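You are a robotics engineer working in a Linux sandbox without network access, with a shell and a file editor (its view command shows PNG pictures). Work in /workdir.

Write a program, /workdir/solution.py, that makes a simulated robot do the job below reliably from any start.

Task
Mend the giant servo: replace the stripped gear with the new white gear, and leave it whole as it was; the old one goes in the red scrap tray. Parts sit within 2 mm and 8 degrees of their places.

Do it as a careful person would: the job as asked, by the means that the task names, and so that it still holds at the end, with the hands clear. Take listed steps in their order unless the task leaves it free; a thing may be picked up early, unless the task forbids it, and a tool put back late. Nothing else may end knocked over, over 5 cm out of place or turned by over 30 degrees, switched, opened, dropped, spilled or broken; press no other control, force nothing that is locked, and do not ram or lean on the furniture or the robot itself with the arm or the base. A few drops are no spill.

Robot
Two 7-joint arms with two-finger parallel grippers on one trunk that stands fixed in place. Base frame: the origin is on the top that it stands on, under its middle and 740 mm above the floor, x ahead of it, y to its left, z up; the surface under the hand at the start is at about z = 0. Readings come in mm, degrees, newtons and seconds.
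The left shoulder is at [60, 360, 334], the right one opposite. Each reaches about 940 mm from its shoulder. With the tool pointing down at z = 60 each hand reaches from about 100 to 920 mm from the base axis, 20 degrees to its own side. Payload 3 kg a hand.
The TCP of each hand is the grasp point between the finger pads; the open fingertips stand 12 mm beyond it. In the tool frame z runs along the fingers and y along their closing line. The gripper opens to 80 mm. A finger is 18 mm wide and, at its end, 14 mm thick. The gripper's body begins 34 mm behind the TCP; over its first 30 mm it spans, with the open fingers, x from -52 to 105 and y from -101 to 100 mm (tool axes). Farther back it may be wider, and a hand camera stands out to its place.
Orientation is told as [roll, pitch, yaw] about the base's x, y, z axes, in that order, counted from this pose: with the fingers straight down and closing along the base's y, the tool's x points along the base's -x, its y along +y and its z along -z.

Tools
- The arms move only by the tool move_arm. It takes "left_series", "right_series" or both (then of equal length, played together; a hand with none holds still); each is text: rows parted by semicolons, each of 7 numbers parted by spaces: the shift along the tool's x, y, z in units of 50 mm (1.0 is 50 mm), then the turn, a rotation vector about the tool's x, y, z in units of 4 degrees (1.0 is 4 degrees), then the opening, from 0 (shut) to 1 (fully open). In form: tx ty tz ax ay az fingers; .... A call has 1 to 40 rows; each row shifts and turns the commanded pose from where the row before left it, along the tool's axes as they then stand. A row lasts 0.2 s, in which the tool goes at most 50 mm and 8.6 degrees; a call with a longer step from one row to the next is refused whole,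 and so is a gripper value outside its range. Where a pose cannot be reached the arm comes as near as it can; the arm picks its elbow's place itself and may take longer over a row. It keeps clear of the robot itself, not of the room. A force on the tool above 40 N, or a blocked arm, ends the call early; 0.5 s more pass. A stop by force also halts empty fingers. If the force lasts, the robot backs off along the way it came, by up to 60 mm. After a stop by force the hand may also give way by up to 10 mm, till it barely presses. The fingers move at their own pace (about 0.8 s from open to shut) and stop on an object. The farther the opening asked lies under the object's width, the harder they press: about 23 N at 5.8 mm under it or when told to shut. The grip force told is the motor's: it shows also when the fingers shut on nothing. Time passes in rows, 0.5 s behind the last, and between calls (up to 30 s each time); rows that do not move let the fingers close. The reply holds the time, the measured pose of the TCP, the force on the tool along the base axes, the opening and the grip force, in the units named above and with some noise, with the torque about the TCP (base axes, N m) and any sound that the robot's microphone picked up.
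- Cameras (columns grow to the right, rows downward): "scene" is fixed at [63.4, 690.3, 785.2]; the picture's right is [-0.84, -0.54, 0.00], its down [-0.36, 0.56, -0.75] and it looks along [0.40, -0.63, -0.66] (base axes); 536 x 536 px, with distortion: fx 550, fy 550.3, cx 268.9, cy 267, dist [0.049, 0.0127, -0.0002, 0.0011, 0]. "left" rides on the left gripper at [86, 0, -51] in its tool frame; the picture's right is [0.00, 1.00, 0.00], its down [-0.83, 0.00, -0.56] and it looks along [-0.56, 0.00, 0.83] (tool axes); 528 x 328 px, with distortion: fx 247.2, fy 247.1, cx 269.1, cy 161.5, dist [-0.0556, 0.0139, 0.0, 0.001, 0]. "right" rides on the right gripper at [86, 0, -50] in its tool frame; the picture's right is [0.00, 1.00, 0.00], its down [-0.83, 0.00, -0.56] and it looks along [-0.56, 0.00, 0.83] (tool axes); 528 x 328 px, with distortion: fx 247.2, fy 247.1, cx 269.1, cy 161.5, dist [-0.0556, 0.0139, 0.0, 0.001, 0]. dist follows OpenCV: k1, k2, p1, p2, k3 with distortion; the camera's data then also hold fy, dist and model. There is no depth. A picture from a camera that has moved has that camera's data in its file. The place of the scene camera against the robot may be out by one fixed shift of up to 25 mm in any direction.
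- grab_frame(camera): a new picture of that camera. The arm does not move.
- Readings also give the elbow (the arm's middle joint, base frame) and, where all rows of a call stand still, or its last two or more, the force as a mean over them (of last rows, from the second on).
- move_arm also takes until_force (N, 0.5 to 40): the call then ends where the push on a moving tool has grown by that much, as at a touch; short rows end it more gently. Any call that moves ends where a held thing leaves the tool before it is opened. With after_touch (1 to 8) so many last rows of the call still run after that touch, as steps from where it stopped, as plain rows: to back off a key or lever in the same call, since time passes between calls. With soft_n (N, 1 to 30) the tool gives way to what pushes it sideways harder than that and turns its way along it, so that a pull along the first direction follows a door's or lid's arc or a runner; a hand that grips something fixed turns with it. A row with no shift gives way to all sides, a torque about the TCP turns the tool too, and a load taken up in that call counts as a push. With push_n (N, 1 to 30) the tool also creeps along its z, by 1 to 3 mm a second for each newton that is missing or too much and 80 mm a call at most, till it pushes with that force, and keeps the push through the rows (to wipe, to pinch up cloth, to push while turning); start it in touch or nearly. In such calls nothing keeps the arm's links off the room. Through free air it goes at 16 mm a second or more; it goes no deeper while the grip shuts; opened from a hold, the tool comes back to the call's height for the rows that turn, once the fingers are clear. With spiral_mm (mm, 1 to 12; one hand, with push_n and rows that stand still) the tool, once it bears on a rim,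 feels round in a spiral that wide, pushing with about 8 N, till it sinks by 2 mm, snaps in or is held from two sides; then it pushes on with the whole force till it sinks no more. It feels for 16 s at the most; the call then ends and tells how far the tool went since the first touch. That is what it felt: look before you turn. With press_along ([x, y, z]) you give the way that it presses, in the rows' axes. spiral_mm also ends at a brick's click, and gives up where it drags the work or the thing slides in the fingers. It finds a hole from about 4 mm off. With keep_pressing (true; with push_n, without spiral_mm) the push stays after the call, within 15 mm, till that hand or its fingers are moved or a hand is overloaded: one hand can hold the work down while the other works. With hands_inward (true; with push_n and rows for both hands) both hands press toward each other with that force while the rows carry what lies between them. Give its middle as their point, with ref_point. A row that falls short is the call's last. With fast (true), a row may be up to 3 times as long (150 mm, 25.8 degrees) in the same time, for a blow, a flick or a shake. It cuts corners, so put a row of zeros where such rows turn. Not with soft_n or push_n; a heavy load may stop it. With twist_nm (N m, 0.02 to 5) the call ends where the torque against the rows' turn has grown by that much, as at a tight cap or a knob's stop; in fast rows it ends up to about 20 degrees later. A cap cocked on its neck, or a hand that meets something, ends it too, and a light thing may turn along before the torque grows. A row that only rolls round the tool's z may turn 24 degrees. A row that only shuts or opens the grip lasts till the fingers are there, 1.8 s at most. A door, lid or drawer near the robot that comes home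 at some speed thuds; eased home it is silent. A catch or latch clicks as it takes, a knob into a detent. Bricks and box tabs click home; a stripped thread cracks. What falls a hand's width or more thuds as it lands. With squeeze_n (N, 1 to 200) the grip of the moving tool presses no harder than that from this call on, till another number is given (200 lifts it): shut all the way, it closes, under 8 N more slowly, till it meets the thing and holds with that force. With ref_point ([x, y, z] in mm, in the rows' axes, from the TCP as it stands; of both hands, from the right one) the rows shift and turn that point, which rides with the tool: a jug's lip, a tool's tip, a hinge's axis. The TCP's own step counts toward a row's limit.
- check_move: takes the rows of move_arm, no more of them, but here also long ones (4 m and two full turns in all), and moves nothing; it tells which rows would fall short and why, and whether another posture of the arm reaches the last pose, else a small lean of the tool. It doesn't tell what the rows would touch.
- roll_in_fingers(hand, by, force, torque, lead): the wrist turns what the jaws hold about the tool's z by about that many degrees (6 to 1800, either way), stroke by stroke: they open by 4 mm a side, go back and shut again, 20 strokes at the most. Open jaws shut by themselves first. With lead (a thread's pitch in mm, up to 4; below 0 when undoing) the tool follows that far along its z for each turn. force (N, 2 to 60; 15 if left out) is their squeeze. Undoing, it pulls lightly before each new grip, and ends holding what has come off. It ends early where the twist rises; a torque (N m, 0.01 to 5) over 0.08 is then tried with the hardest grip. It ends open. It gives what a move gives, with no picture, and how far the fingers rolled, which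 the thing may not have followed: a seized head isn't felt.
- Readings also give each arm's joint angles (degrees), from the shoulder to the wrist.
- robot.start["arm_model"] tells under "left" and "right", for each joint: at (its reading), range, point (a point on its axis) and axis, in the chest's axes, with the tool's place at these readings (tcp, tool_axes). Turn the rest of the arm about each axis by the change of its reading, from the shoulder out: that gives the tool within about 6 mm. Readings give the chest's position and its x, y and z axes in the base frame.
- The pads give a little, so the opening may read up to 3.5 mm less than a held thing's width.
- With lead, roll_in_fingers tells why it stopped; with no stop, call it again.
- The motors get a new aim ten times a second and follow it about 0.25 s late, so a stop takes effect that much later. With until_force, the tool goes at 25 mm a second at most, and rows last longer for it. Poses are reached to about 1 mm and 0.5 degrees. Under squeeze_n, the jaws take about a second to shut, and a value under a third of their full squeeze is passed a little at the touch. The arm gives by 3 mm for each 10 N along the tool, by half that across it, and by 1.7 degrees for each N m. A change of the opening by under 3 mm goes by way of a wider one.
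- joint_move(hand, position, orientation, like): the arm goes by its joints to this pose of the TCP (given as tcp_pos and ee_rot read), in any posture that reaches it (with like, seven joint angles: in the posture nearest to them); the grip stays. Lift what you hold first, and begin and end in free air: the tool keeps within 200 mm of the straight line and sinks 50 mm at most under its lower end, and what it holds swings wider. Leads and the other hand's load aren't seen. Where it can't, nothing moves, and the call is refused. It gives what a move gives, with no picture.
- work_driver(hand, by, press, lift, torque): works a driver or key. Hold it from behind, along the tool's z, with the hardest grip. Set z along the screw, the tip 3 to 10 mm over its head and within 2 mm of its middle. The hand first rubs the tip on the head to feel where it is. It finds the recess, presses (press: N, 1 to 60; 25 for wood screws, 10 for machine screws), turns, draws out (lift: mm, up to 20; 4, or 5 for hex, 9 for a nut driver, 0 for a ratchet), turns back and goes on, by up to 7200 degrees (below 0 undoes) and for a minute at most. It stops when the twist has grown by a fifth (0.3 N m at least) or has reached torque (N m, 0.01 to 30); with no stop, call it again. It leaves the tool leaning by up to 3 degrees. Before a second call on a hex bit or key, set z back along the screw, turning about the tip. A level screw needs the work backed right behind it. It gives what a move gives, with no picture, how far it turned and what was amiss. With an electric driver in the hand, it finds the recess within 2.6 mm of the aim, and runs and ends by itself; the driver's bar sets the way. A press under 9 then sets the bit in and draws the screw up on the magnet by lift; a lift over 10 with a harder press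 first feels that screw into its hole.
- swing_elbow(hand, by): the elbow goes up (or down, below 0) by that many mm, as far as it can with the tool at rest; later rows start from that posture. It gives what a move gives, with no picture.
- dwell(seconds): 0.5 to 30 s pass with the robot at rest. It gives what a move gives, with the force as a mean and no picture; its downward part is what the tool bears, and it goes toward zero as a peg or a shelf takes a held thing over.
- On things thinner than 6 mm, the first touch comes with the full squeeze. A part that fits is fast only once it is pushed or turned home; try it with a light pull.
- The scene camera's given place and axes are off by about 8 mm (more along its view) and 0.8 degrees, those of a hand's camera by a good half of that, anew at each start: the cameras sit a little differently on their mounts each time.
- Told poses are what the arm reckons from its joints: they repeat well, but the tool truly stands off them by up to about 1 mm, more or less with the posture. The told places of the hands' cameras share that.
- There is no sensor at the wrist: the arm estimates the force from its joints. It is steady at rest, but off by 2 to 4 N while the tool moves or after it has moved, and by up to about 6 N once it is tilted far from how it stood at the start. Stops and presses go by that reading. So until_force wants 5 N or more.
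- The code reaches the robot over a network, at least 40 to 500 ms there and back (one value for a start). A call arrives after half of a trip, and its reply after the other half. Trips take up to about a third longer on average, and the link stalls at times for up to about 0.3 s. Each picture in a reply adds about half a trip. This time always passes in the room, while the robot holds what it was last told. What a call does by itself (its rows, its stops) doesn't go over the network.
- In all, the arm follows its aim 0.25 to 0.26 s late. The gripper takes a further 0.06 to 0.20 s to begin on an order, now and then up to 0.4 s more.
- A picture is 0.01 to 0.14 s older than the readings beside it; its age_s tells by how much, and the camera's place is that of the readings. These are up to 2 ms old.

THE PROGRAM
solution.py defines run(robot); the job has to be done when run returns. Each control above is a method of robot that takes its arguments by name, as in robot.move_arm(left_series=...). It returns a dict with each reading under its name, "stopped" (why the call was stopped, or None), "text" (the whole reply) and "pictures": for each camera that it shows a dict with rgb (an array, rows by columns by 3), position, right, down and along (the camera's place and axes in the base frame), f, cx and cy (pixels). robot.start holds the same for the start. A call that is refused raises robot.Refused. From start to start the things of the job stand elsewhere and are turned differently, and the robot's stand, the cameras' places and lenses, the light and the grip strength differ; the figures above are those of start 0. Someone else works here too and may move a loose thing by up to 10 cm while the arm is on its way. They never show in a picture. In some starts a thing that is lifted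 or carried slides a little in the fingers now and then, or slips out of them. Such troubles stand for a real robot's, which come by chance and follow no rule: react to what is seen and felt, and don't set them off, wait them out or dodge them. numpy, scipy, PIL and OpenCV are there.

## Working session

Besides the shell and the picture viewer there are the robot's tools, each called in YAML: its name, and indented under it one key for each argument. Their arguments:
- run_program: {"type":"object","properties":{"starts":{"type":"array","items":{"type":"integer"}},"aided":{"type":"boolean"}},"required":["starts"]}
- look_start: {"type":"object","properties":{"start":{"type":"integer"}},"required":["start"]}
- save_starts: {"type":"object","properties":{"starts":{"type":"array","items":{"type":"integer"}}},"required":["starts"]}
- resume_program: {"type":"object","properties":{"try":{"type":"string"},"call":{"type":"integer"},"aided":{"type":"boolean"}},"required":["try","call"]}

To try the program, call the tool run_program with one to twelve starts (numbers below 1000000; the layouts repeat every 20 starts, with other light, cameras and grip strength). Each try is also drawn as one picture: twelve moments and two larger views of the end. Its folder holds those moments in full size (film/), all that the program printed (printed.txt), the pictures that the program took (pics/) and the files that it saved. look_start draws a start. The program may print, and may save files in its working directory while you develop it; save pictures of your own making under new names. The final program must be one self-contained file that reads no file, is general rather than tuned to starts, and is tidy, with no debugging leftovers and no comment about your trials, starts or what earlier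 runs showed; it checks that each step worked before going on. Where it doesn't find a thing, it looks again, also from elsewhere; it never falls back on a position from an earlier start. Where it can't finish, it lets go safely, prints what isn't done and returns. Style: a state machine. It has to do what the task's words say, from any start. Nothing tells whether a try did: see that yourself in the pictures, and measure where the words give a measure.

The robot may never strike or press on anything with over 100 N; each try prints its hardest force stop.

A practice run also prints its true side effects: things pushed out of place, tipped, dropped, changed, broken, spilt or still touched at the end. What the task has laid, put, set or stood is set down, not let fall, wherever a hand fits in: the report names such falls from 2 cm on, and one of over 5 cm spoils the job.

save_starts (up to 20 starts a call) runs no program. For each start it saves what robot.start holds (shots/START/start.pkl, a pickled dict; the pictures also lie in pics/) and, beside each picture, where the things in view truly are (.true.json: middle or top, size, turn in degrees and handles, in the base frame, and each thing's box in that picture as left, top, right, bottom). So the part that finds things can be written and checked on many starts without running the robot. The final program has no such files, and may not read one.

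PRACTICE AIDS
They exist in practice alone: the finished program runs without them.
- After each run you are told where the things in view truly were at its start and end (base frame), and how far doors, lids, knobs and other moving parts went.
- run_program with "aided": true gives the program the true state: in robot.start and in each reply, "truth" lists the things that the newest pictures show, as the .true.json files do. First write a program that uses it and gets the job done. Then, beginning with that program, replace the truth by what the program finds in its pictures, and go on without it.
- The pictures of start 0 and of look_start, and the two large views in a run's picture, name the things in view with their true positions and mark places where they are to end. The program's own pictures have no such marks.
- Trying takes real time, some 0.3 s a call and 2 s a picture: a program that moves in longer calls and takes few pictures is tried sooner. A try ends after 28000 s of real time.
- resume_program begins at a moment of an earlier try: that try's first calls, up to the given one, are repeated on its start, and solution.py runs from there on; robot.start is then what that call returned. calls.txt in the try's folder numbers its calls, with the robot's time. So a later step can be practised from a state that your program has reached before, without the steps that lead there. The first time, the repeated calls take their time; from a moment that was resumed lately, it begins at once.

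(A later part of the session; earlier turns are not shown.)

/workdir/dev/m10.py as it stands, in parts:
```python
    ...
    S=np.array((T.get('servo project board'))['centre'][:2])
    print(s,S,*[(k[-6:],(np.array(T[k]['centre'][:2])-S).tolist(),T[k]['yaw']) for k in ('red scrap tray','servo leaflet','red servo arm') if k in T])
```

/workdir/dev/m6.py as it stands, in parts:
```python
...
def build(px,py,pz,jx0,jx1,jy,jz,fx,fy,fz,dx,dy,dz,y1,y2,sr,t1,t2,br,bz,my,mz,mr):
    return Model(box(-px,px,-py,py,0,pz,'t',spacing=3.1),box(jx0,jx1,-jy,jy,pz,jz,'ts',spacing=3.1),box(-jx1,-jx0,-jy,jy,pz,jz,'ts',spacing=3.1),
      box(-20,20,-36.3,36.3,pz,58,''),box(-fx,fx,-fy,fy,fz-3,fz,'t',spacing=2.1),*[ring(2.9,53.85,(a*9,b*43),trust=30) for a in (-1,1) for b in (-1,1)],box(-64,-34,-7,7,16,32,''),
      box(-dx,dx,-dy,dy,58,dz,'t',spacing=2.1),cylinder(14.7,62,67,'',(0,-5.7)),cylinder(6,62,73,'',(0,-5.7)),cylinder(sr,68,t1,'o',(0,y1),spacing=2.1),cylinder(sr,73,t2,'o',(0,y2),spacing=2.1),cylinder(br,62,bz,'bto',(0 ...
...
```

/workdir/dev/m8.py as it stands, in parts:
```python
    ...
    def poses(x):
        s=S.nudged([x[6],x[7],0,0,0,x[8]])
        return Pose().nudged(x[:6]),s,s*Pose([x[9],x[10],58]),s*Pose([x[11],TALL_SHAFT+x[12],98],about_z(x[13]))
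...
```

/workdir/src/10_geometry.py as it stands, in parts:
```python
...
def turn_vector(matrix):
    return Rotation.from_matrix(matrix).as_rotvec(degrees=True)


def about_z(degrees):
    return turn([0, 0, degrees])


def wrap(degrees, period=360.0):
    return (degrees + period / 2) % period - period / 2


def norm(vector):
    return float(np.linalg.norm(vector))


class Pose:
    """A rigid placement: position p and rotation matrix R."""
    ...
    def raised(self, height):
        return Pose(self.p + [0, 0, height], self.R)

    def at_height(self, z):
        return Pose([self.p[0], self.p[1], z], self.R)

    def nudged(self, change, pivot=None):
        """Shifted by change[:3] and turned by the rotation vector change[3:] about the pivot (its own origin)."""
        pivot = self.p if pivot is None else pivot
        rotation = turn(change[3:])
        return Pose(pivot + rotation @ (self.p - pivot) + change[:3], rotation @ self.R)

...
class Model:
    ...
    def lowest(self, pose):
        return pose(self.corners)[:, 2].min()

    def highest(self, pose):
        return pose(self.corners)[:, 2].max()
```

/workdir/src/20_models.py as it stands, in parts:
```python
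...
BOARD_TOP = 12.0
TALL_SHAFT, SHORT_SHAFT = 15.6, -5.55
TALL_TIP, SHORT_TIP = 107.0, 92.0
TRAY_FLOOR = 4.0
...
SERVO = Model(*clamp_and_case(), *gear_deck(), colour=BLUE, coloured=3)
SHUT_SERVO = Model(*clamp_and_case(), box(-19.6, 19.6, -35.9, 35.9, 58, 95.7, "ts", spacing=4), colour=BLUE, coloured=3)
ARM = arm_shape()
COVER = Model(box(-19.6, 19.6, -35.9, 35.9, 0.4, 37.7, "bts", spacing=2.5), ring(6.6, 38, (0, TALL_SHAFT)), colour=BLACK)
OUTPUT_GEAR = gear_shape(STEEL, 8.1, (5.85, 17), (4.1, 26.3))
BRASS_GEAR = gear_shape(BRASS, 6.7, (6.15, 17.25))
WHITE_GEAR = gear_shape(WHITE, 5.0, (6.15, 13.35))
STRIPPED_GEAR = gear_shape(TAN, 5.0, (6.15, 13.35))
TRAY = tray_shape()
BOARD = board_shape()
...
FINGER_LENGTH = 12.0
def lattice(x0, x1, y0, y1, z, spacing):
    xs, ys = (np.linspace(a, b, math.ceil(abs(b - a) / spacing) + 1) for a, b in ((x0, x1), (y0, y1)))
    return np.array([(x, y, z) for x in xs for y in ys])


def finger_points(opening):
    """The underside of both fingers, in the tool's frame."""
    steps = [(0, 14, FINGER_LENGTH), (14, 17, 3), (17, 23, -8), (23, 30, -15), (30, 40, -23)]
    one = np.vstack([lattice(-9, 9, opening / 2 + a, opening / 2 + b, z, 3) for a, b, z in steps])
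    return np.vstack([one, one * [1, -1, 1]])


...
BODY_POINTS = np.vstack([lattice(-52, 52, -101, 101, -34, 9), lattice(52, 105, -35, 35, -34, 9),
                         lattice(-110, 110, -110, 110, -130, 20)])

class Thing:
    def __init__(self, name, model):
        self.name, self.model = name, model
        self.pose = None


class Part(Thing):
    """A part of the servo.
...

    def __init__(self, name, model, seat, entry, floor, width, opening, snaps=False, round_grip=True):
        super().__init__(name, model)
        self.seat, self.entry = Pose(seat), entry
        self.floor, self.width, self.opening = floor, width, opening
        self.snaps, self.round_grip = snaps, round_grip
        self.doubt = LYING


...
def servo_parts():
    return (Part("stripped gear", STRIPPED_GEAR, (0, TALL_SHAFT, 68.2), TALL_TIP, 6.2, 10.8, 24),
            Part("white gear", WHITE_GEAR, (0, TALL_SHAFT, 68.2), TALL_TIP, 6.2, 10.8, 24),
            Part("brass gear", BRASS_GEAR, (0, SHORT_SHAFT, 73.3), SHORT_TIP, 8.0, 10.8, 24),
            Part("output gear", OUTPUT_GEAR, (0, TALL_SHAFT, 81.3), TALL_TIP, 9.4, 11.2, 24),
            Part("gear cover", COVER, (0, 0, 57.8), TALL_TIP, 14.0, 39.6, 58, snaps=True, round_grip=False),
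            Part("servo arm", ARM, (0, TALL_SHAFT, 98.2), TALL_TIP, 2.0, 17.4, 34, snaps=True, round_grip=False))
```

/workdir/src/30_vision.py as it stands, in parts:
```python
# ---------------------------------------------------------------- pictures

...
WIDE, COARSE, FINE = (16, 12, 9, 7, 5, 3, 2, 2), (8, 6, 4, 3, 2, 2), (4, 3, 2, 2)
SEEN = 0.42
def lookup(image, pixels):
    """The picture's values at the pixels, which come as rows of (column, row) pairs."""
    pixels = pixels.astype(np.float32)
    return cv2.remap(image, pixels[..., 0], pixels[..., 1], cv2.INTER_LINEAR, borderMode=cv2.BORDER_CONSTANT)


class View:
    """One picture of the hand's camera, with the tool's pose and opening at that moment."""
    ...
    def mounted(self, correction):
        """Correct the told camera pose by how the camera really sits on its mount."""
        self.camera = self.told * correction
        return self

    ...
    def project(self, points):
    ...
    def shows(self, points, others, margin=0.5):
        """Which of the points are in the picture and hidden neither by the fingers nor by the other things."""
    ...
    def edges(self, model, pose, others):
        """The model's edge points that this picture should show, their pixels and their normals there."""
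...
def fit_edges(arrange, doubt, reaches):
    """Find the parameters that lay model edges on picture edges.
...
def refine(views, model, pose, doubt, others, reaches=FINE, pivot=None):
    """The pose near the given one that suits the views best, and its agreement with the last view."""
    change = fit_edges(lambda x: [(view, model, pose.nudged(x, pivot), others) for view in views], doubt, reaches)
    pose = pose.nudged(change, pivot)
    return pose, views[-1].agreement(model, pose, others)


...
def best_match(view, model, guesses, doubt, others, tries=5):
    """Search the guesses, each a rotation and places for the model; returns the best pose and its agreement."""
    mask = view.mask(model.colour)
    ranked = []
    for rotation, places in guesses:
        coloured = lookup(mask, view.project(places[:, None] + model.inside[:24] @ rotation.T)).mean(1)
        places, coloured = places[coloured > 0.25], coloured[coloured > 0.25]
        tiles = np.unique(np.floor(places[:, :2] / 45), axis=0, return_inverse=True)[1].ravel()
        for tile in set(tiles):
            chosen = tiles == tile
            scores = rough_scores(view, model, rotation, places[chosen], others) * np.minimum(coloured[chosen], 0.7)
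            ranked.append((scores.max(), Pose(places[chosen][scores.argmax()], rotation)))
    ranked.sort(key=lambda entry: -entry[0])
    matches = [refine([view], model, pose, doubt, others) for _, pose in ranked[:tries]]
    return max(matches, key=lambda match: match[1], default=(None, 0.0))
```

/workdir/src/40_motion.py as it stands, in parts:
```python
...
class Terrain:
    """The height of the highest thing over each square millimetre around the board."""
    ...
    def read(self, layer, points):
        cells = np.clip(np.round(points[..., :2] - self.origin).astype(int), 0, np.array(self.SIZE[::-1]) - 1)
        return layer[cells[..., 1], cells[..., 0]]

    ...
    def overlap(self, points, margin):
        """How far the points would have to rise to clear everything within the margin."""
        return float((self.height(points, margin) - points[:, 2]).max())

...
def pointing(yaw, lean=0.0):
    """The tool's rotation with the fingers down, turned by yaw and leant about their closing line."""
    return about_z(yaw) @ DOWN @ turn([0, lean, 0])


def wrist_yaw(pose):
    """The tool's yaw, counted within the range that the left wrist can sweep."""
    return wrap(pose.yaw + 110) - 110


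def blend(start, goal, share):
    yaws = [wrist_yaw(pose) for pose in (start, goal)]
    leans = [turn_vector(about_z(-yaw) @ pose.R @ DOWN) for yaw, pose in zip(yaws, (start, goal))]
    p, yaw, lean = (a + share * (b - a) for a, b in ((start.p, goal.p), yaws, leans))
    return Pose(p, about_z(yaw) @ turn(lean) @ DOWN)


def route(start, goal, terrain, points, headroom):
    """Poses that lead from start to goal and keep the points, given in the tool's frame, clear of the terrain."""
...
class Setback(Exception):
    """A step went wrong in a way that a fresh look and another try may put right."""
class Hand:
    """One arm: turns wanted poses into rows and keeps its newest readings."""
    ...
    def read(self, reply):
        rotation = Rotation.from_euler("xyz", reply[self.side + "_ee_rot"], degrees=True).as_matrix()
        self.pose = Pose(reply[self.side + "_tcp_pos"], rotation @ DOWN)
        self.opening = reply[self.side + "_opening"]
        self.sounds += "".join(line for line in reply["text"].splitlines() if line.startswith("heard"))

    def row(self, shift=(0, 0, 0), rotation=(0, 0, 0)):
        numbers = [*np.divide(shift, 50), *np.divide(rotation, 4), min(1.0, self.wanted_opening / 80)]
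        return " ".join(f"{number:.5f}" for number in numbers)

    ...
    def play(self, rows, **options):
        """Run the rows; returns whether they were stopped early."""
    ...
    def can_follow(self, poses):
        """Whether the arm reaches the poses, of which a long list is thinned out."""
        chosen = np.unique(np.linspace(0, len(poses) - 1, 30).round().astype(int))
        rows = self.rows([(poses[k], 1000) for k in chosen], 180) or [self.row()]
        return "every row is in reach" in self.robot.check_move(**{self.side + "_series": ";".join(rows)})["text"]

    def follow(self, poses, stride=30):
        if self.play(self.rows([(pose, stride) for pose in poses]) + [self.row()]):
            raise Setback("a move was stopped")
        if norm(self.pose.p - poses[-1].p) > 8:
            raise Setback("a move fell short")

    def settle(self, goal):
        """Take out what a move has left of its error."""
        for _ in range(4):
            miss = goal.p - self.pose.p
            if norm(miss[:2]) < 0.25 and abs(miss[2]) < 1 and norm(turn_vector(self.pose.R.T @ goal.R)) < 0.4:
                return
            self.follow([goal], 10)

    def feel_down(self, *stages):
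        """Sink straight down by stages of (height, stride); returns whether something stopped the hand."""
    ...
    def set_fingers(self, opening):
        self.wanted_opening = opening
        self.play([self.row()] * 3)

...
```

```bash
cd /workdir && python3 - <<'EOF'
s=open('src/30_vision.py').read()
s=s.replace('''        coloured = lookup(mask, view.project(places[:, None] + model.inside[:24] @ rotation.T)).mean(1)
        places, coloured = places[coloured > 0.25], coloured[coloured > 0.25]
        tiles''','''        for count in (5, 24):
            coloured = lookup(mask, view.project(places[:, None] + model.inside[:count] @ rotation.T)).mean(1)
            places, coloured = places[coloured > 0.19], coloured[coloured > 0.19]
        tiles''')
s=s.replace('''    """The picture's values at the pixels, which come as rows of (column, row) pairs."""
    pixels = pixels.astype(np.float32)
    return cv2.remap(image, pixels[..., 0], pixels[..., 1], cv2.INTER_LINEAR, borderMode=cv2.BORDER_CONSTANT)
''','''    """The picture's values at the pixels, which come as a table of (column, row) pairs."""
    pixels = pixels.astype(np.float32)
    blocks = [cv2.remap(image, pixels[k:k + 30000], None, cv2.INTER_LINEAR, borderMode=cv2.BORDER_CONSTANT)
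              for k in range(0, len(pixels), 30000)]
    return np.concatenate(blocks) if blocks else np.zeros(pixels.shape[:2])
''')
open('src/30_vision.py','w').write(s)
s=open('src/40_motion.py').read()
s=s.replace('''    def follow(self, poses, stride=30):
        if self.play(self.rows([(pose, stride) for pose in poses]) + [self.row()]):
            raise Setback("a move was stopped")''','''    def follow(self, poses, stride=30, opening=None):
        """Move through the poses; a new opening is taken up after the first of them."""
        legs = [(pose, stride) for pose in poses]
        rows = self.rows(legs[:1])
        self.wanted_opening = opening or self.wanted_opening
        if self.play(rows + self.rows(legs)[len(rows):] + [self.row()]):
            raise Setback("a move was stopped")''')
open('src/40_motion.py','w').write(s)
s=open('src/20_models.py').read()
s=s.replace('''class Thing:
    def __init__(self, name, model):
        self.name, self.model = name, model
        self.pose = None
''','''# How far a pose (x, y, z and the turns about them) may be off before a look.
SEATED = (0.15, 0.15, 0.15, 0.1, 0.1, 0.5)
SET_DOWN = (3.0, 3.0, 0.25, 0.1, 0.1, 5.0)
LYING = (3.0, 3.0, 0.8, 0.1, 0.1, 5.0)
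ASKEW = (3.0, 3.0, 3.0, 5.0, 5.0, 6.0)
HELD = (0.5, 0.5, 0.5, 0.7, 0.7, 1.5)
PUSHED = (2.0, 2.0, 0.01, 0.01, 0.01, 1.0)


class Thing:
    """Something on the board, with the pose at which it was last seen; a `round` thing has no telling yaw."""

    def __init__(self, name, model, round=False):
        self.name, self.model, self.round = name, model, round
        self.lies_at(None, LYING)

    def lies_at(self, pose, doubt):
        self.pose, self.doubt, self.views = pose, doubt, []
''')
s=s[:s.index('    def __init__(self, name, model, seat')]+'''    def __init__(self, name, model, seat, entry, floor, width, opening, round=False):
        super().__init__(name, model, round)
        self.seat, self.entry = Pose(seat), entry
        self.floor, self.width, self.opening = floor, width, opening
        self.headroom = model.height - floor + 6
        low, high = model.corners.min(0), model.corners.max(0)
        self.underside = lattice(low[0], high[0], low[1], high[1], 0, 10)

    def grip(self, azimuth, lean):
        """The tool's pose in the part's frame for a grip from that side, leant about the closing line."""
        rotation = pointing(azimuth, lean)
        tips = lattice(-9, 9, 0, 0, FINGER_LENGTH, 18) @ rotation.T
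        return Pose([*(-7 * rotation[:2, 2]), self.floor - tips[:, 2].min()], rotation)


def servo_parts():
    return (Part("stripped gear", STRIPPED_GEAR, (0, TALL_SHAFT, 68.2), TALL_TIP, 6.2, 10.8, 24, round=True),
            Part("white gear", WHITE_GEAR, (0, TALL_SHAFT, 68.2), TALL_TIP, 6.2, 10.8, 24, round=True),
            Part("brass gear", BRASS_GEAR, (0, SHORT_SHAFT, 73.3), SHORT_TIP, 8.0, 10.8, 24, round=True),
            Part("output gear", OUTPUT_GEAR, (0, TALL_SHAFT, 81.3), TALL_TIP, 9.4, 11.2, 24, round=True),
            Part("gear cover", COVER, (0, 0, 57.8), TALL_TIP, 14.0, 39.6, 58),
            Part("servo arm", ARM, (0, TALL_SHAFT, 98.2), TALL_TIP, 2.0, 17.4, 34))


'''
s=s.replace('round=False','is_round=False').replace('round=True','is_round=True').replace("self.name, self.model, self.round = name, model, round","self.name, self.model, self.is_round = name, model, is_round").replace("super().__init__(name, model, round)","super().__init__(name, model, is_round)").replace('a `round` thing','a round thing')
open('src/20_models.py','w').write(s)
EOF
cat > src/50_job.py <<'EOF'
# ---------------------------------------------------------------- what stands where

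class Bench:
    """What is known of the things on the board, and the ways to learn more of them from a picture."""

    def __init__(self):
        self.board = None
        self.servo = Thing("servo", SERVO)
        self.tray = Thing("scrap tray", TRAY)
        self.parts = self.stripped, self.white, _, _, self.cover, self.arm = servo_parts()
        self.stack = [part for part in self.parts if part is not self.white]
        self.mount = Pose()

    def others(self, *left_out):
        return [(thing.model, thing.pose) for thing in (self.servo, self.tray, *self.parts)
                if thing.pose is not None and thing not in left_out]

    def terrain(self, *left_out):
        return Terrain(self.board.p, [(BOARD, self.board)] + self.others(*left_out))

    def seat_of(self, part):
        return self.servo.pose * part.seat

    def move_servo(self, pose):
        self.servo.pose = pose
        for part in self.stack:
            part.lies_at(self.seat_of(part), SEATED)

    def calibrate(self, views, with_arm):
        """Fit the camera's seat on its mount together with the shut servo; returns the poorest agreement."""
        def arrange(x):
            mount, servo = self.mount.nudged(x[:6]), self.servo.pose.nudged([x[6], x[7], 0, 0, 0, x[8]])
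            arm = servo * self.arm.seat.nudged([x[9], x[10], 0, 0, 0, x[11]])
            sights = [(view.mounted(mount), SHUT_SERVO, servo, [(ARM, arm)] * with_arm) for view in views]
            return sights + [(view, ARM, arm, []) for view in views] * with_arm

        x = fit_edges(arrange, (4, 4, 4, 0.6, 0.6, 0.6, 4, 4, 3, 0.3, 0.3, 4), WIDE)
        agreement = min(view.agreement(*rest) for view, *rest in arrange(x))
        self.mount = self.mount.nudged(x[:6])
        self.arm.seat = self.arm.seat.nudged([0, 0, 0, 0, 0, x[11]])
        self.move_servo(self.servo.pose.nudged([x[6], x[7], 0, 0, 0, x[8]]))
        return agreement

    def find_arm(self, view):
        """The arm tells which end of the servo is which; returns whether it was seen."""
        matches = []
        for servo in (self.servo.pose, self.servo.pose * Pose(R=about_z(180))):
            places = (servo * self.arm.seat)(lattice(-2, 2, -2, 2, 0, 2))
            guesses = [(servo.R @ about_z(yaw), places) for yaw in range(-90, 90, 6)]
            matches.append((*best_match(view, ARM, guesses, LYING, []), servo))
        pose, agreement, servo = max(matches, key=lambda match: match[1])
        if agreement > SEEN:
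            self.arm.seat = Pose(self.arm.seat.p, about_z(pose.yaw - servo.yaw))
            self.move_servo(servo)
        return agreement > SEEN

    def track_servo(self, view):
        """Follow the servo, which slides when it is pushed; returns whether it was seen."""
        for reaches in (FINE, WIDE):
            pose, agreement = refine([view], SERVO, self.servo.pose, PUSHED, self.others(self.servo), reaches)
            if agreement > SEEN:
                self.move_servo(pose)
                return True
        return False

    def sight(self, thing, view):
        """Improve the thing's pose with one more picture; returns whether it shows the thing there."""
        others = self.others(thing)
        reaches = WIDE if thing.doubt is ASKEW and len(thing.views) == 1 else COARSE
        pose, _ = refine(thing.views[-3:] + [view], thing.model, thing.pose, thing.doubt, others, reaches)
        pose, agreement = refine([view], thing.model, pose, np.multiply(thing.doubt, (1, 1, 0.01, 0.01, 0.01, 1)), others)
        if agreement > SEEN:
            thing.pose = pose
            thing.views.append(view)
        return agreement > SEEN

    def guesses(self, thing, middle, span):
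        """The poses in which the thing might rest around the middle."""
        places = lattice(-span, span, -span, span, 0, 2.5) + middle
        terrain = self.terrain(thing, *self.parts)
        places[:, 2] = np.min([terrain.height(places + step) for step in lattice(-3, 3, -3, 3, 0, 6)], axis=0)
        places = places[places[:, 2] < BOARD_TOP + 20]
        heading = self.board.yaw if thing.pose is None else thing.pose.yaw
        yaws = [0] if thing.is_round else range(-90, 90, 8)
        guesses = [(about_z(heading + yaw), places) for yaw in yaws]
        if isinstance(thing, Part):
            seat = self.seat_of(thing)
            shaft = np.vstack([seat(lattice(-2, 2, -2, 2, z, 2)) for z in np.arange(0, thing.entry - thing.seat.p[2] + 2, 1.5)])
            guesses += [(about_z(heading + yaw), shaft) for yaw in yaws]
        return guesses

    def find(self, thing, view, middle, span):
        """Search the picture for the thing around the middle; returns whether it was found."""
        pose, agreement = best_match(view, thing.model, self.guesses(thing, middle, span), LYING, self.others(thing))
        if agreement > FOUND:
            thing.lies_at(pose, LYING if thing is self.tray else ASKEW)
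            thing.views.append(view)
        return agreement > FOUND

    def watch(self, view, things):
        """Notice which of the loose things in plain view are no longer where they were."""
        for thing in things:
            inside, others = thing.pose(thing.model.inside), self.others(thing)
            if norm(thing.pose.p - view.camera.p) < 280 and view.shows(inside, others).mean() > 0.8:
                if refine([view], thing.model, thing.pose, LYING, others)[1] < SEEN:
                    self.find(thing, view, thing.pose.p, 120)


# ---------------------------------------------------------------- the job

class State(Enum):
    FIND_SERVO = auto()
    CALIBRATE = auto()
    SURVEY = auto()
    CHOOSE_STEP = auto()
    SEARCH = auto()
    APPROACH = auto()
    GRASP = auto()
    LIFT = auto()
    PARK = auto()
    SCRAP = auto()
    SEAT = auto()
    CHECK = auto()
    INSPECT = auto()
    RECOVER = auto()
    GIVE_UP = auto()
    DONE = auto()


class Mender:
    """The state machine: each state is the method of its name and returns the state that follows."""

    TRIES = 8
    REST = (300, -650, 400)
    LOOKOUTS = (((390, 330, 390), -90), ((390, 0, 390), -90), ((480, 150, 390), -180), ((390, -150, 390), -230))
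    # Shifts (across and along the servo) and turns that are tried in order when a part does not go home.
    SEAT_OFFSETS = ((0, 0, 0), (0, 0, 0), (0, 1.2, 0), (0, -1.2, 0), (1.2, 0, 0), (-1.2, 0, 0), (0, 0, 1.5), (0, 0, -1.5),
                    (0, 2.4, 0), (0, -2.4, 0))

    def __init__(self, robot):
        self.hand, self.idle_hand = Hand(robot, "left"), Hand(robot, "right")
        self.eye = self.hand.pose.inv() * View(robot.start["pictures"]["left"], self.hand.pose, 0).told
        self.bench = Bench()
        self.part = None
        self.grip = None
        self.hold = None
        self.destination = None
        self.placed_by = None
        self.scrapped = False
        self.setbacks = 0

    def run(self):
        state = State.FIND_SERVO
        while state is not State.DONE:
            try:
                state = getattr(self, state.name.lower())()
            except (Setback, self.hand.robot.Refused) as trouble:
                print(f"{state.name}: {trouble}")
                self.setbacks += 1
                state = State.RECOVER if self.setbacks < self.TRIES else State.GIVE_UP

    # ---- seeing and moving

    @property
    def work_yaw(self):
        """The tool's yaw at which the fingers close across the servo and the wrist is farthest from its limits."""
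        return wrap(self.bench.servo.pose.yaw + 20, 180) - 110

    def viewpoint(self, target, distance, yaw):
        rotation = pointing(yaw)
        return Pose(target - rotation @ self.eye([0, 0, distance]), rotation)

    def look(self):
        bench = self.bench
        view = self.hand.look().mounted(bench.mount)
        if self.hold is not None:
            self.check_hold(view)
        loose = [part for part in bench.parts if part not in (*bench.stack, self.part, bench.stripped)]
        bench.watch(view, [thing for thing in (bench.tray, *loose) if thing.pose is not None])
        return view

    def look_at_servo(self):
        view = self.look()
        if not self.bench.track_servo(view):
            raise Setback("the servo is not where it was")
        return view

    def way_to(self, goal, terrain=None, opening=None):
        points = [BODY_POINTS, finger_points(self.hand.opening), finger_points(opening or self.hand.opening)]
        if self.hold is None:
            return route(self.hand.pose, goal, terrain or self.bench.terrain(), np.vstack(points), 15)
        points.append(self.hold(self.part.underside))
        return route(self.hand.pose, goal, terrain or self.bench.terrain(self.part), np.vstack(points), self.part.headroom)

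    def travel(self, goal, opening=None):
        self.hand.follow(self.way_to(goal, opening=opening), opening=opening)

    def try_travel(self, goal, opening=None):
        if not self.hand.can_follow(self.way_to(goal, opening=opening)):
            return False
        self.travel(goal, opening)
        return True

    def tightness(self, tool, terrain):
        """0 where the open hand has room to spare at this pose, 1 where it just fits, None where it does not."""
        fingers = tool(np.vstack([finger_points(self.part.opening), finger_points(self.part.opening - 8)]))
        for tightness, (finger_margin, body_margin) in enumerate(((5, 14), (2, 6))):
            if terrain.overlap(fingers, finger_margin) < -0.8 and terrain.overlap(tool(BODY_POINTS), body_margin) < -4:
                return tightness
        return None

    def awkwardness(self, tool):
        lean = math.degrees(math.acos(min(1.0, -tool.R[2, 2])))
        return abs(wrist_yaw(tool) - self.work_yaw) / 40 + lean / 6

    def best_tool_pose(self, options, terrain):
        """Of the options (cost, tool pose), the cheapest at which the hand fits and which the arm reaches."""
        fitting = []
        for cost, tool in sorted(options, key=lambda option: option[0]):
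            tightness = self.tightness(tool, terrain)
            if tightness is not None:
                fitting.append((cost + 1.5 * tightness, tool))
            if len(fitting) == 60:
                break
        for _, tool in sorted(fitting, key=lambda option: option[0]):
            if self.hand.can_follow(self.way_to(tool, terrain)):
                return tool
        return None

    def holding(self):
        return abs(self.hand.opening - self.part.width) < 4

    def check_hold(self, view):
        """Measure how the part sits in the fingers, where it may have slid down or swung."""
        part, tool = self.part, view.tool
        if not self.holding():
            raise Setback(f"the {part.name} has left the fingers")
        expected = tool * self.hold
        pose, agreement = refine([view], part.model, expected, HELD, [], pivot=tool.p)
        slides = np.outer(np.arange(-4, part.headroom - 5, 0.7), [0, 0, -1])
        swung = [expected.nudged([0, 0, 0, *(angle * tool.R[:, 1])], tool.p) for angle in range(-24, 25, 4)]
        slid, better = best_match(view, part.model, [(guess.R, guess.p + slides) for guess in swung], HELD, [], 3)
        if better > max(SEEN, agreement + 0.08):
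            print(f"the {part.name} has slid in the fingers")
            pose, agreement = slid, better
        part.pose = pose if agreement > SEEN else expected
        self.hold = tool.inv() * part.pose

    def lower_onto(self, height):
        """Set the held part down by touch on a surface at about that height."""
        gap = self.part.model.lowest(self.hand.pose * self.hold) - height
        z = self.hand.pose.p[2] - gap
        touched = self.hand.feel_down((z + 4, 3), (z - 4, 1))
        if not self.holding():
            raise Setback(f"the {self.part.name} has left the fingers")
        if not touched or self.hand.pose.p[2] > z + 3:
            raise Setback(f"the {self.part.name} did not come to rest where it should")

    def let_go(self, state):
        self.part.lies_at(self.hand.pose * self.hold, SET_DOWN)
        self.hold, self.placed_by = None, state
        self.hand.set_fingers(self.part.opening)
        return State.CHECK

    def seek(self, thing, middle):
        """Look for the thing around the middle from several sides, then all over the board."""
        spots = [(middle, 220, yaw) for yaw in (0, -70, 70, -140)]
        spots += [(self.bench.board([0, y, 0]), 300, yaw) for yaw in (0, -90) for y in (-130, -330, 130, 330)]
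        for target, distance, yaw in spots:
            if self.try_travel(self.viewpoint(target, distance, self.work_yaw + yaw)):
                if self.bench.find(thing, self.look(), target, 0.75 * distance):
                    return
        raise Setback(f"the {thing.name} is nowhere to be seen")

    # ---- the states

    def find_servo(self):
        for hand in (self.idle_hand, self.hand):
            hand.follow([hand.pose.at_height(max(hand.pose.p[2], self.REST[2]))])
        self.idle_hand.follow([Pose(self.REST, self.idle_hand.pose.R)])
        for position, yaw in self.LOOKOUTS:
            start, goal = self.hand.pose, Pose(position, pointing(yaw))
            self.hand.follow([blend(start, goal, 0.5), goal], opening=80)
            view = self.hand.look()
            places = lattice(150, 650, -500, 500, BOARD_TOP, 5)
            guesses = [(about_z(yaw), places) for yaw in range(-90, 90, 10)]
            pose, agreement = best_match(view, SHUT_SERVO, guesses, (5, 5, 0.01, 0.01, 0.01, 6), [])
            if agreement > SEEN:
                self.bench.board = self.bench.servo.pose = pose
                self.bench.servo.views = [view]
                return State.CALIBRATE
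        raise Setback("the servo is nowhere to be seen")

    def calibrate(self):
        bench = self.bench
        views = bench.servo.views
        for yaw in (0, 55, -55):
            goal = self.viewpoint(bench.servo.pose([0, 0, 85]), 175, self.work_yaw + yaw)
            self.hand.follow([goal], opening=80)
            views.append(self.hand.look())
            if yaw == 0 and not (bench.calibrate(views, False) > 0.3 and bench.find_arm(views[-1])):
                raise Setback("this is not the shut servo")
        if bench.calibrate(views, True) < 0.3:
            raise Setback("the pictures of the servo do not agree")
        bench.board = bench.servo.pose
        return State.SURVEY

    def survey(self):
        bench = self.bench
        middle = bench.board([0, -150, 0])
        self.travel(self.viewpoint(middle, 260, self.work_yaw))
        view = self.look()
        for thing in (bench.tray, bench.white):
            if thing.pose is None and not bench.find(thing, view, middle, 200):
                self.seek(thing, middle)
        return State.CHOOSE_STEP

    def choose_step(self):
        bench = self.bench
        self.setbacks = 0
        missing = [part for part in bench.parts if part is not bench.stripped and part not in bench.stack]
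        if not self.scrapped:
            self.part = bench.stack[-1]
            self.destination = State.SCRAP if self.part is bench.stripped else State.PARK
        elif missing:
            self.part, self.destination = missing[0], State.SEAT
        else:
            return State.INSPECT
        return State.APPROACH

    def search(self):
        part = self.part
        self.seek(part, part.pose.p * [1, 1, 0] + [0, 0, BOARD_TOP + 20])
        return State.APPROACH

    def choose_grip(self):
        part, bench = self.part, self.bench
        terrain = bench.terrain(part)
        azimuths = range(-180, 180, 15) if part.is_round else (-90, 90)
        grips = [part.grip(azimuth, lean) for azimuth in azimuths for lean in (0, 10, -10, 20, -20, 30, -30)]
        tool = self.best_tool_pose([(self.awkwardness(part.pose * grip), part.pose * grip) for grip in grips], terrain)
        if tool is None:
            raise Setback(f"there is no room to grip the {part.name}")
        self.grip = part.pose.inv() * tool

    def ready_pose(self):
        """The grip's pose raised so that the fingertips are just over the part, or over the shafts."""
        part, servo = self.part, self.bench.servo.pose
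        tool = part.pose * self.grip
        top = part.model.highest(part.pose)
        if norm(part.pose.p[:2] - servo.p[:2]) < 40:
            top = max(top, servo.p[2] + TALL_TIP)
        return tool.raised(top + 8 - tool(finger_points(part.opening))[:, 2].min())

    def approach(self):
        part, bench = self.part, self.bench
        self.choose_grip()
        if part in bench.stack:
            self.travel(self.ready_pose(), part.opening)
            return State.GRASP if bench.sight(part, self.look_at_servo()) else State.SEARCH
        ready = self.ready_pose()
        overhead = Pose(ready.p + [0, 0, 45] - 45 * ready.R[:, 0] * [1, 1, 0], pointing(ready.yaw))
        sides = [self.viewpoint(part.pose.p, 160, ready.yaw + yaw) for yaw in (-60, 60)]
        for choices in ([overhead, ready.raised(45)], sides)[:2 if part.doubt is ASKEW else 1]:
            if any(self.try_travel(goal, part.opening) for goal in choices) and not bench.sight(part, self.look()):
                return State.SEARCH
        if part.doubt is ASKEW:
            if part.pose.tilt < 3:
                part.pose, part.doubt = Pose(part.pose.p, about_z(part.pose.yaw)), LYING
            self.choose_grip()
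        self.travel(self.ready_pose(), part.opening)
        return State.GRASP if bench.sight(part, self.look()) else State.SEARCH

    def grasp(self):
        part, hand = self.part, self.hand
        tool = part.pose * self.grip
        hand.settle(tool.at_height(hand.pose.p[2]))
        if hand.feel_down((tool.p[2] + 14, 4), (tool.p[2], 2)) and hand.pose.p[2] > tool.p[2] + 1.5:
            raise Setback(f"the fingers met something above the {part.name}")
        hand.settle(tool)
        hand.set_fingers(0)
        if not self.holding():
            raise Setback(f"the fingers missed the {part.name}")
        self.hold = hand.pose.inv() * part.pose
        self.hold.p[1] = 0.0
        if part in self.bench.stack:
            self.bench.stack.remove(part)
        return State.LIFT

    def lift(self):
        self.hand.follow(self.way_to(self.hand.pose.raised(5))[:1], 10)
        self.look()
        return self.destination

    def park(self):
        part, bench = self.part, self.bench
        terrain = bench.terrain(part)
        spots = bench.board(lattice(-140, 100, -400, 400, 0, 20))
        from_servo = np.linalg.norm(spots[:, :2] - bench.servo.pose.p[:2], axis=1)
        from_shoulder = np.linalg.norm(spots[:, :2] - self.SHOULDER, axis=1)
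        room = terrain.room(spots) - part.model.radius
        costs = (from_servo / 100 + np.maximum(0, 190 - from_servo) / 25 + np.maximum(0, 390 - from_shoulder) / 25
                 + np.maximum(0, 45 - room) / 8 + np.maximum(0, bench.board.inv()(spots)[:, 0] - 30) / 25)
        heading = bench.seat_of(part).yaw
        options = []
        for k in np.argsort(np.where(room > 10, costs, np.inf))[:25]:
            for yaw in (0, 45, -45, 90, -90):
                tool = Pose(spots[k], about_z(heading + yaw)) * self.hold.inv()
                options.append((costs[k] + abs(yaw) / 30 + self.awkwardness(tool), tool))
        tool = self.best_tool_pose(options, terrain)
        if tool is None:
            raise Setback(f"there is no room to put the {part.name} down")
        self.travel(tool.raised(part.headroom + 25))
        self.look()
        if bench.terrain(part).room((tool * self.hold).p) < part.model.radius + 5:
            raise Setback("something has come into the way")
        self.lower_onto(BOARD_TOP)
        return self.let_go(State.PARK)

    SHOULDER = (60, 360)

    def place_in_tray(self):
        tray = self.bench.tray
        options = []
        for spot in lattice(-14, 14, -24, 24, TRAY_FLOOR, 14):
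            for yaw in range(-180, 180, 20):
                level = Pose(tray.pose(spot), about_z(self.part.pose.yaw + yaw)) * self.hold.inv()
                for lean in (0, 10, -10):
                    tool = level.nudged([0, 0, 0.26 * abs(lean), *(lean * level.R[:, 1])], tray.pose(spot))
                    options.append((norm(spot[:2]) / 10 + self.awkwardness(tool), tool))
        tool = self.best_tool_pose(options, self.bench.terrain(self.part))
        if tool is None:
            raise Setback("there is no room for the hand in the tray")
        return tool

    def scrap(self):
        tray = self.bench.tray
        tray.views = []
        tool = self.place_in_tray()
        in_tray = tray.pose.inv() * tool
        for height in (90, TRAY.height + 4):
            self.travel((tray.pose * in_tray).raised(height))
            if not self.bench.sight(tray, self.look()):
                self.seek(tray, tray.pose.p)
                raise Setback("the tray has been moved")
        if norm((tray.pose * in_tray).p[:2] - self.hand.pose.p[:2]) > 4:
            raise Setback("the tray has been moved")
        self.lower_onto(tray.pose.p[2] + TRAY_FLOOR)
        return self.let_go(State.SCRAP)

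    def seat(self):
        part, bench, hand = self.part, self.bench, self.hand
        seat = bench.seat_of(part)
        options = []
        for spin in range(-180, 180, 15) if part.is_round else (0,):
            tool = seat * Pose(R=about_z(spin)) * self.hold.inv()
            options.append((self.awkwardness(tool) + (1.2 if spin else 0), tool))
        tool = self.best_tool_pose(options, bench.terrain(part))
        if tool is None:
            return State.PARK
        spin = Pose(R=seat.R.T @ (tool * self.hold).R)
        depth = part.entry - part.seat.p[2]
        self.travel(tool.raised(TALL_TIP - part.seat.p[2] + part.headroom))
        for across, along, twist in self.SEAT_OFFSETS:
            self.look_at_servo()
            offset = Pose([across, along, 0]).nudged([0, 0, 0, 0, 0, twist], np.array([0, TALL_SHAFT - part.seat.p[1], 0]))
            tool = bench.seat_of(part) * offset * spin * self.hold.inv()
            z = tool.p[2]
            hand.settle(tool.raised(TALL_TIP - part.seat.p[2] + 4))
            hand.feel_down((z + depth + 3, 3), (z + depth - 5, 1), (z + min(6, depth - 5), 2.5), (z - 3, 1))
            if not self.holding():
                raise Setback(f"the {part.name} has left the fingers")
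            if hand.pose.p[2] < z + 1.3:
                return self.let_go(State.SEAT)
            print(f"the {part.name} stops {hand.pose.p[2] - z:.1f} mm above its seat")
            hand.follow([hand.pose.at_height(z + TALL_TIP - part.seat.p[2] + 6)], 8)
        self.setbacks += 2
        return State.PARK

    def is_seated(self, part, view):
        seat = self.bench.seat_of(part)
        pose, agreement = refine([view], part.model, seat, (0.2, 0.2, 2, 1, 1, 4), self.bench.others(part))
        return (agreement > SEEN and norm(pose.p - seat.p) < 1.2 and pose.tilt < 3
                and (part.is_round or abs(wrap(pose.yaw - seat.yaw)) < 4))

    def check(self):
        part, bench = self.part, self.bench
        self.hand.follow(self.way_to(self.hand.pose.raised(5))[:1], 20)
        if self.placed_by is State.SEAT:
            if not self.is_seated(part, self.look_at_servo()):
                raise Setback(f"the {part.name} does not sit right")
            bench.stack.append(part)
            bench.move_servo(bench.servo.pose)
        elif not bench.sight(part, self.look()):
            raise Setback(f"the {part.name} does not lie where it was put")
        part.views = []
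        if self.placed_by is not self.destination:
            return State.APPROACH
        self.scrapped |= self.placed_by is State.SCRAP
        return State.CHOOSE_STEP

    def inspect(self):
        bench = self.bench
        self.travel(self.viewpoint(bench.servo.pose([0, 0, 85]), 175, self.work_yaw), 80)
        view = self.look_at_servo()
        for part in (bench.cover, bench.arm):
            if not self.is_seated(part, view):
                print(f"not done: the {part.name} does not sit right")
        self.hand.follow([self.hand.pose.raised(80)])
        print("the servo is mended")
        return State.DONE

    def recover(self):
        hand, bench = self.hand, self.bench
        if bench.board is None or bench.tray.pose is None or self.part is None:
            return State.FIND_SERVO
        if self.hold is not None and self.holding():
            return State.LIFT
        if self.hold is not None:
            self.part.lies_at((hand.pose * self.hold), ASKEW)
            self.hold = None
        hand.set_fingers(max(hand.opening, self.part.opening))
        return State.APPROACH if self.part in bench.stack else State.SEARCH

    def give_up(self):
        print("not done")
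        return State.DONE


def run(robot):
    Mender(robot).run()
EOF
cat > dev/wrap.py <<'EOF'

# ======== dev wrapper (not part of the final program)
import pickle, time, builtins, traceback
_run = run
class _Proxy:
    def __init__(s, robot):
        s.robot=robot; s.start=robot.start; s.Refused=robot.Refused; s.f=open('log.txt','w'); s.n=0; s.truth={}; s.t=0; s.np=0
        s.note(robot.start)
    def note(s,r):
        for t in r.get('truth') or []:
            if 'centre' in t: s.truth[t['name']]=t
    def P(s,*a): builtins.print(*a,file=s.f,flush=True)
    def __getattr__(s,name):
        def call(**kw):
            r=getattr(s.robot,name)(**kw); s.n+=1; s.note(r)
            if name=='check_move':
                if 'every row' not in r['text']: s.P('   #%d check:'%s.n,r['text'][:150])
                return r
            s.t=r['time']
            ex=[l[:170] for l in r['text'].split('\n') if not l.startswith(('time','left_','right_','chest','left joints','right joints','stopped in','stops so far'))]
            if name=='move_arm':
                k=list(kw)[0]; side=k.split('_')[0]
                s.P('   #%d t%.1f'%(s.n,s.t),side[0],'%dr'%(kw[k].count(';')+1),'U' if 'until_force' in kw else 'P' if 'push_n' in kw else ' ',r[side+'_tcp_pos'],r[side+'_ee_rot'],'F',r[side+'_ft_force'],'op',r[side+'_opening'],'gf',r[side+'_grasp_force'],('STOP '+r['stopped'][:60]) if r['stopped'] else '',ex or '')
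            if name=='grab_frame':
                pickle.dump(dict(reply={k:v for k,v in r.items()},state=_snapshot()),open('v%03d.pkl'%s.n,'wb')); s.P('   #%d picture'%s.n)
            return r
        return call
_M=[None]
def _snapshot():
    m=_M[0]; b=m.bench; f=lambda p: None if p is None else (p.p,p.R)
    return dict(mount=f(b.mount),board=f(b.board),hold=f(m.hold),part=m.part and m.part.name,stack=[p.name for p in b.stack],poses={t.name:f(t.pose) for t in (b.servo,b.tray,*b.parts)})
_NAMES={'servo':'clamped giant servo','servo arm':'red servo arm','scrap tray':'red scrap tray'}
def run(robot):
    global print, refine
    px=_Proxy(robot); m=_M[0]=Mender(px)
    def print(*a): px.P('!!',*a)
    def err(t):
        T=px.truth.get(_NAMES.get(t.name,t.name))
        if T is None or t.pose is None: return ''
        c=t.pose(t.model.centre*[0,0,1])
        return '%s at %s yaw %.1f tilt %.1f | true %s z%s yaw %s tilt %s'%(t.name,np.round([c[0],c[1],t.model.lowest(t.pose)],1),t.pose.yaw,t.pose.tilt,T['centre'][:2],T['foot_top_z'][0],T['yaw']+90,T['tilt'])
    def traced(name,f):
        def g():
            px.P('==',name,m.part.name if m.part else '','t%.0f cpu%.0f'%(px.t,time.process_time()))
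            try: return f()
            finally:
                if m.part and name not in('choose_step',): px.P('   ->',err(m.part),'hold',np.round(m.hold.p,2) if m.hold else '', 'servo',np.round(m.bench.servo.pose.p[:2],2),round(m.bench.servo.pose.yaw,2))
                if name=='calibrate': px.P('   mount',np.round(m.bench.mount.p,2),np.round(turn_vector(m.bench.mount.R),2),err(m.bench.servo))
                if name=='survey': px.P('   ',err(m.bench.tray),err(m.bench.white))
        return g
    for st in State:
        if st is not State.DONE: setattr(m,st.name.lower(),traced(st.name.lower(),getattr(m,st.name.lower())))
    _ag=View.agreement; names={id(v):k for k,v in globals().items() if isinstance(v,Model)}; line=[]
    def ag(self,model,pose,others):
        a=_ag(self,model,pose,others); line.append('%s %.2f'%(names.get(id(model),'?')[:5].lower(),a)); return a
    View.agreement=ag; _P=px.P
    def P(*a):
        if line: _P('      ag:',', '.join(line)); line.clear()
        _P(*a)
    px.P=P
    try: m.run()
    except Exception: px.P('!! CRASH',traceback.format_exc()); builtins.print('CRASH',traceback.format_exc()[-400:])
    px.P('== end t%.0f'%px.t)
EOF
cat > dev/build.sh <<'EOF'
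#!/bin/bash
# build.sh [dev]
cd /workdir; cat src/[0-9]*.py > /tmp/final.py
if [ "$1" = dev ]; then cat /tmp/final.py dev/wrap.py > solution.py; else cp /tmp/final.py solution.py; fi
python3 -c "import ast;ast.parse(open('/workdir/solution.py').read())" && wc -l solution.py
EOF
chmod +x dev/build.sh; dev/build.sh dev
cat > dev/v.py <<'EOF'
import sys,glob,pickle,math,time,os
def _load(*names):
    for n in names: exec(compile(open(n).read(),n,'exec'),globals())
_load(*sorted(glob.glob('/workdir/src/[0-9]*.py')))
MODELS={'servo':SERVO,'scrap tray':TRAY,'stripped gear':STRIPPED_GEAR,'white gear':WHITE_GEAR,'brass gear':BRASS_GEAR,'output gear':OUTPUT_GEAR,'gear cover':COVER,'servo arm':ARM}
def loadview(path):
    d=pickle.load(open(path,'rb'))
    if 'reply' in d:
        r=d['reply']; pic=r['pictures']['left']
        v=View(pic,Pose(r['left_tcp_pos'],Rotation.from_euler('xyz',r['left_ee_rot'],degrees=True).as_matrix()@DOWN),r['left_opening']); v.truth=r.get('truth'); v.state=st=d['state']
        v.mounted(Pose(*st['mount'])); v.poses={k:Pose(*p) for k,p in st['poses'].items() if p is not None}
        v.hold=Pose(*st['hold']) if st['hold'] else None
        if v.hold: v.poses[st['part']]=v.tool*v.hold
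    else:
        pic=d['pic']; v=View(pic,Pose(d['pos'],d['R']),d['opening']); v.truth=d.get('truth')
    v.rgb=pic['rgb']; v.name='/'.join(path.split('/')[-2:])[:-4]; return v
def others(v,*names): return [(MODELS[k],p) for k,p in v.poses.items() if k not in names]
def overlay(v,items,sc=3,crop=None,rot=True,gain=1):
    im=cv2.resize(np.clip(v.rgb[:,:,::-1]*float(gain),0,255).astype(np.uint8),None,fx=sc,fy=sc,interpolation=cv2.INTER_CUBIC); allp=[np.zeros((0,2))]
    for m,p,o in items:
        idx,px,nr=v.edges(m,p,o); allp.append(px)
        for q in px: cv2.circle(im,tuple(np.round(((q+0.5)*sc-0.5)*16).astype(int).tolist()),12,(0,255,0),-1,cv2.LINE_AA,4)
    c=np.vstack(allp)
    if crop and len(c):
        c=((c.min(0)+c.max(0))/2*sc).astype(int); w,h=crop
        x0=int(np.clip(c[0]-w//2,0,max(0,im.shape[1]-w))); y0=int(np.clip(c[1]-h//2,0,max(0,im.shape[0]-h))); im=im[y0:y0+h,x0:x0+w]
    im=np.ascontiguousarray(im[::-1,::-1] if rot else im)
    cv2.putText(im,getattr(v,'name',''),(3,14),0,0.5,(0,255,255),1)
    return im
def tile(ims,cols,out='/tmp/m.png'):
    h=max(i.shape[0] for i in ims); w=max(i.shape[1] for i in ims)
    ims=[np.pad(i,((0,h-i.shape[0]),(0,w-i.shape[1]),(0,0))) for i in ims]
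    while len(ims)%cols: ims.append(np.zeros_like(ims[0]))
    cv2.imwrite(out,np.vstack([np.hstack(ims[i:i+cols]) for i in range(0,len(ims),cols)]))
np.set_printoptions(precision=2,suppress=True,linewidth=170)
EOF
cat > dev/show.py <<'EOF'
# show.py run cols scale n n n ...  : pictures with the believed poses (before that look) drawn on them
exec(open('/workdir/dev/v.py').read())
run,cols,sc=sys.argv[1],int(sys.argv[2]),float(sys.argv[3])
ims=[]
for n in sys.argv[4:]:
    raw=n.endswith('r'); v=loadview('/workdir/runs/%s/v%03d.pkl'%(run,int(n.rstrip('r'))))
    ims.append(overlay(v,[] if raw else [(MODELS[k],p,others(v,k)) for k,p in v.poses.items()],sc))
tile(ims,cols)
EOF
python3 - <<'EOF'
exec(open('/workdir/dev/v.py').read())
D='/workdir/runs/015_start0/'
v=loadview(D+'closed_0.pkl')
t=time.time()
places = lattice(150, 650, -500, 500, BOARD_TOP, 5)
p,a=best_match(v,SHUT_SERVO,[(about_z(y),places) for y in range(-90,90,10)],(5,5,.01,.01,.01,6),[]); print(p.p,p.yaw,a,time.time()-t)
b=Bench(); b.board=b.servo.pose=p
vs=[v]; print(b.calibrate(vs,False),b.find_arm(v),b.servo.pose.p,b.servo.pose.yaw,b.arm.seat.yaw)
vs+= [loadview(D+'closed_1.pkl'),loadview(D+'closed_3.pkl')]; print(b.calibrate(vs,True),b.mount.p,turn_vector(b.mount.R),b.servo.pose.p)
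b.board=b.servo.pose
for n,things in (('tray_0',(b.tray,b.white)),('parts_1',b.parts)):
  v=loadview(D+n+'.pkl').mounted(b.mount)
  for th in things:
    t=time.time(); mid=v.tool.p*[1,1,0]
    p,a=best_match(v,th.model,b.guesses(th,mid,170),LYING,[]); print(th.name,p and p.p,p and round(p.yaw,1),round(a,2),round(time.time()-t,2))
EOF
```

```text
1286 solution.py
[356.51 186.56  12.  ] 0.4668121946616529 0.726872148106081 0.8186368942260742
0.8160804869639423 True [356.42 186.84  12.  ] 0.3761268796859035 -0.2834998920021171
0.7919626168396775 [-0.14 -2.92  0.48] [0.05 0.31 0.19] [357.11 189.39  12.  ]
scrap tray [377.91  25.58  12.31] -28.5 0.84 0.8
white gear [287.41  29.36  20.15] -0.0 0.83 0.13
stripped gear [407.13 439.06  11.9 ] 0.2 0.86 0.08
white gear [293.13 472.89  12.16] -0.1 0.45 0.12
brass gear [441.41 474.4   12.13] -0.1 0.82 0.03
output gear [361.43 422.29  12.16] 0.1 0.72 0.16
gear cover [429.87 315.24  12.16] -3.2 0.88 0.93
servo arm [442.11 404.73  11.96] 0.1 0.84 0.24
```

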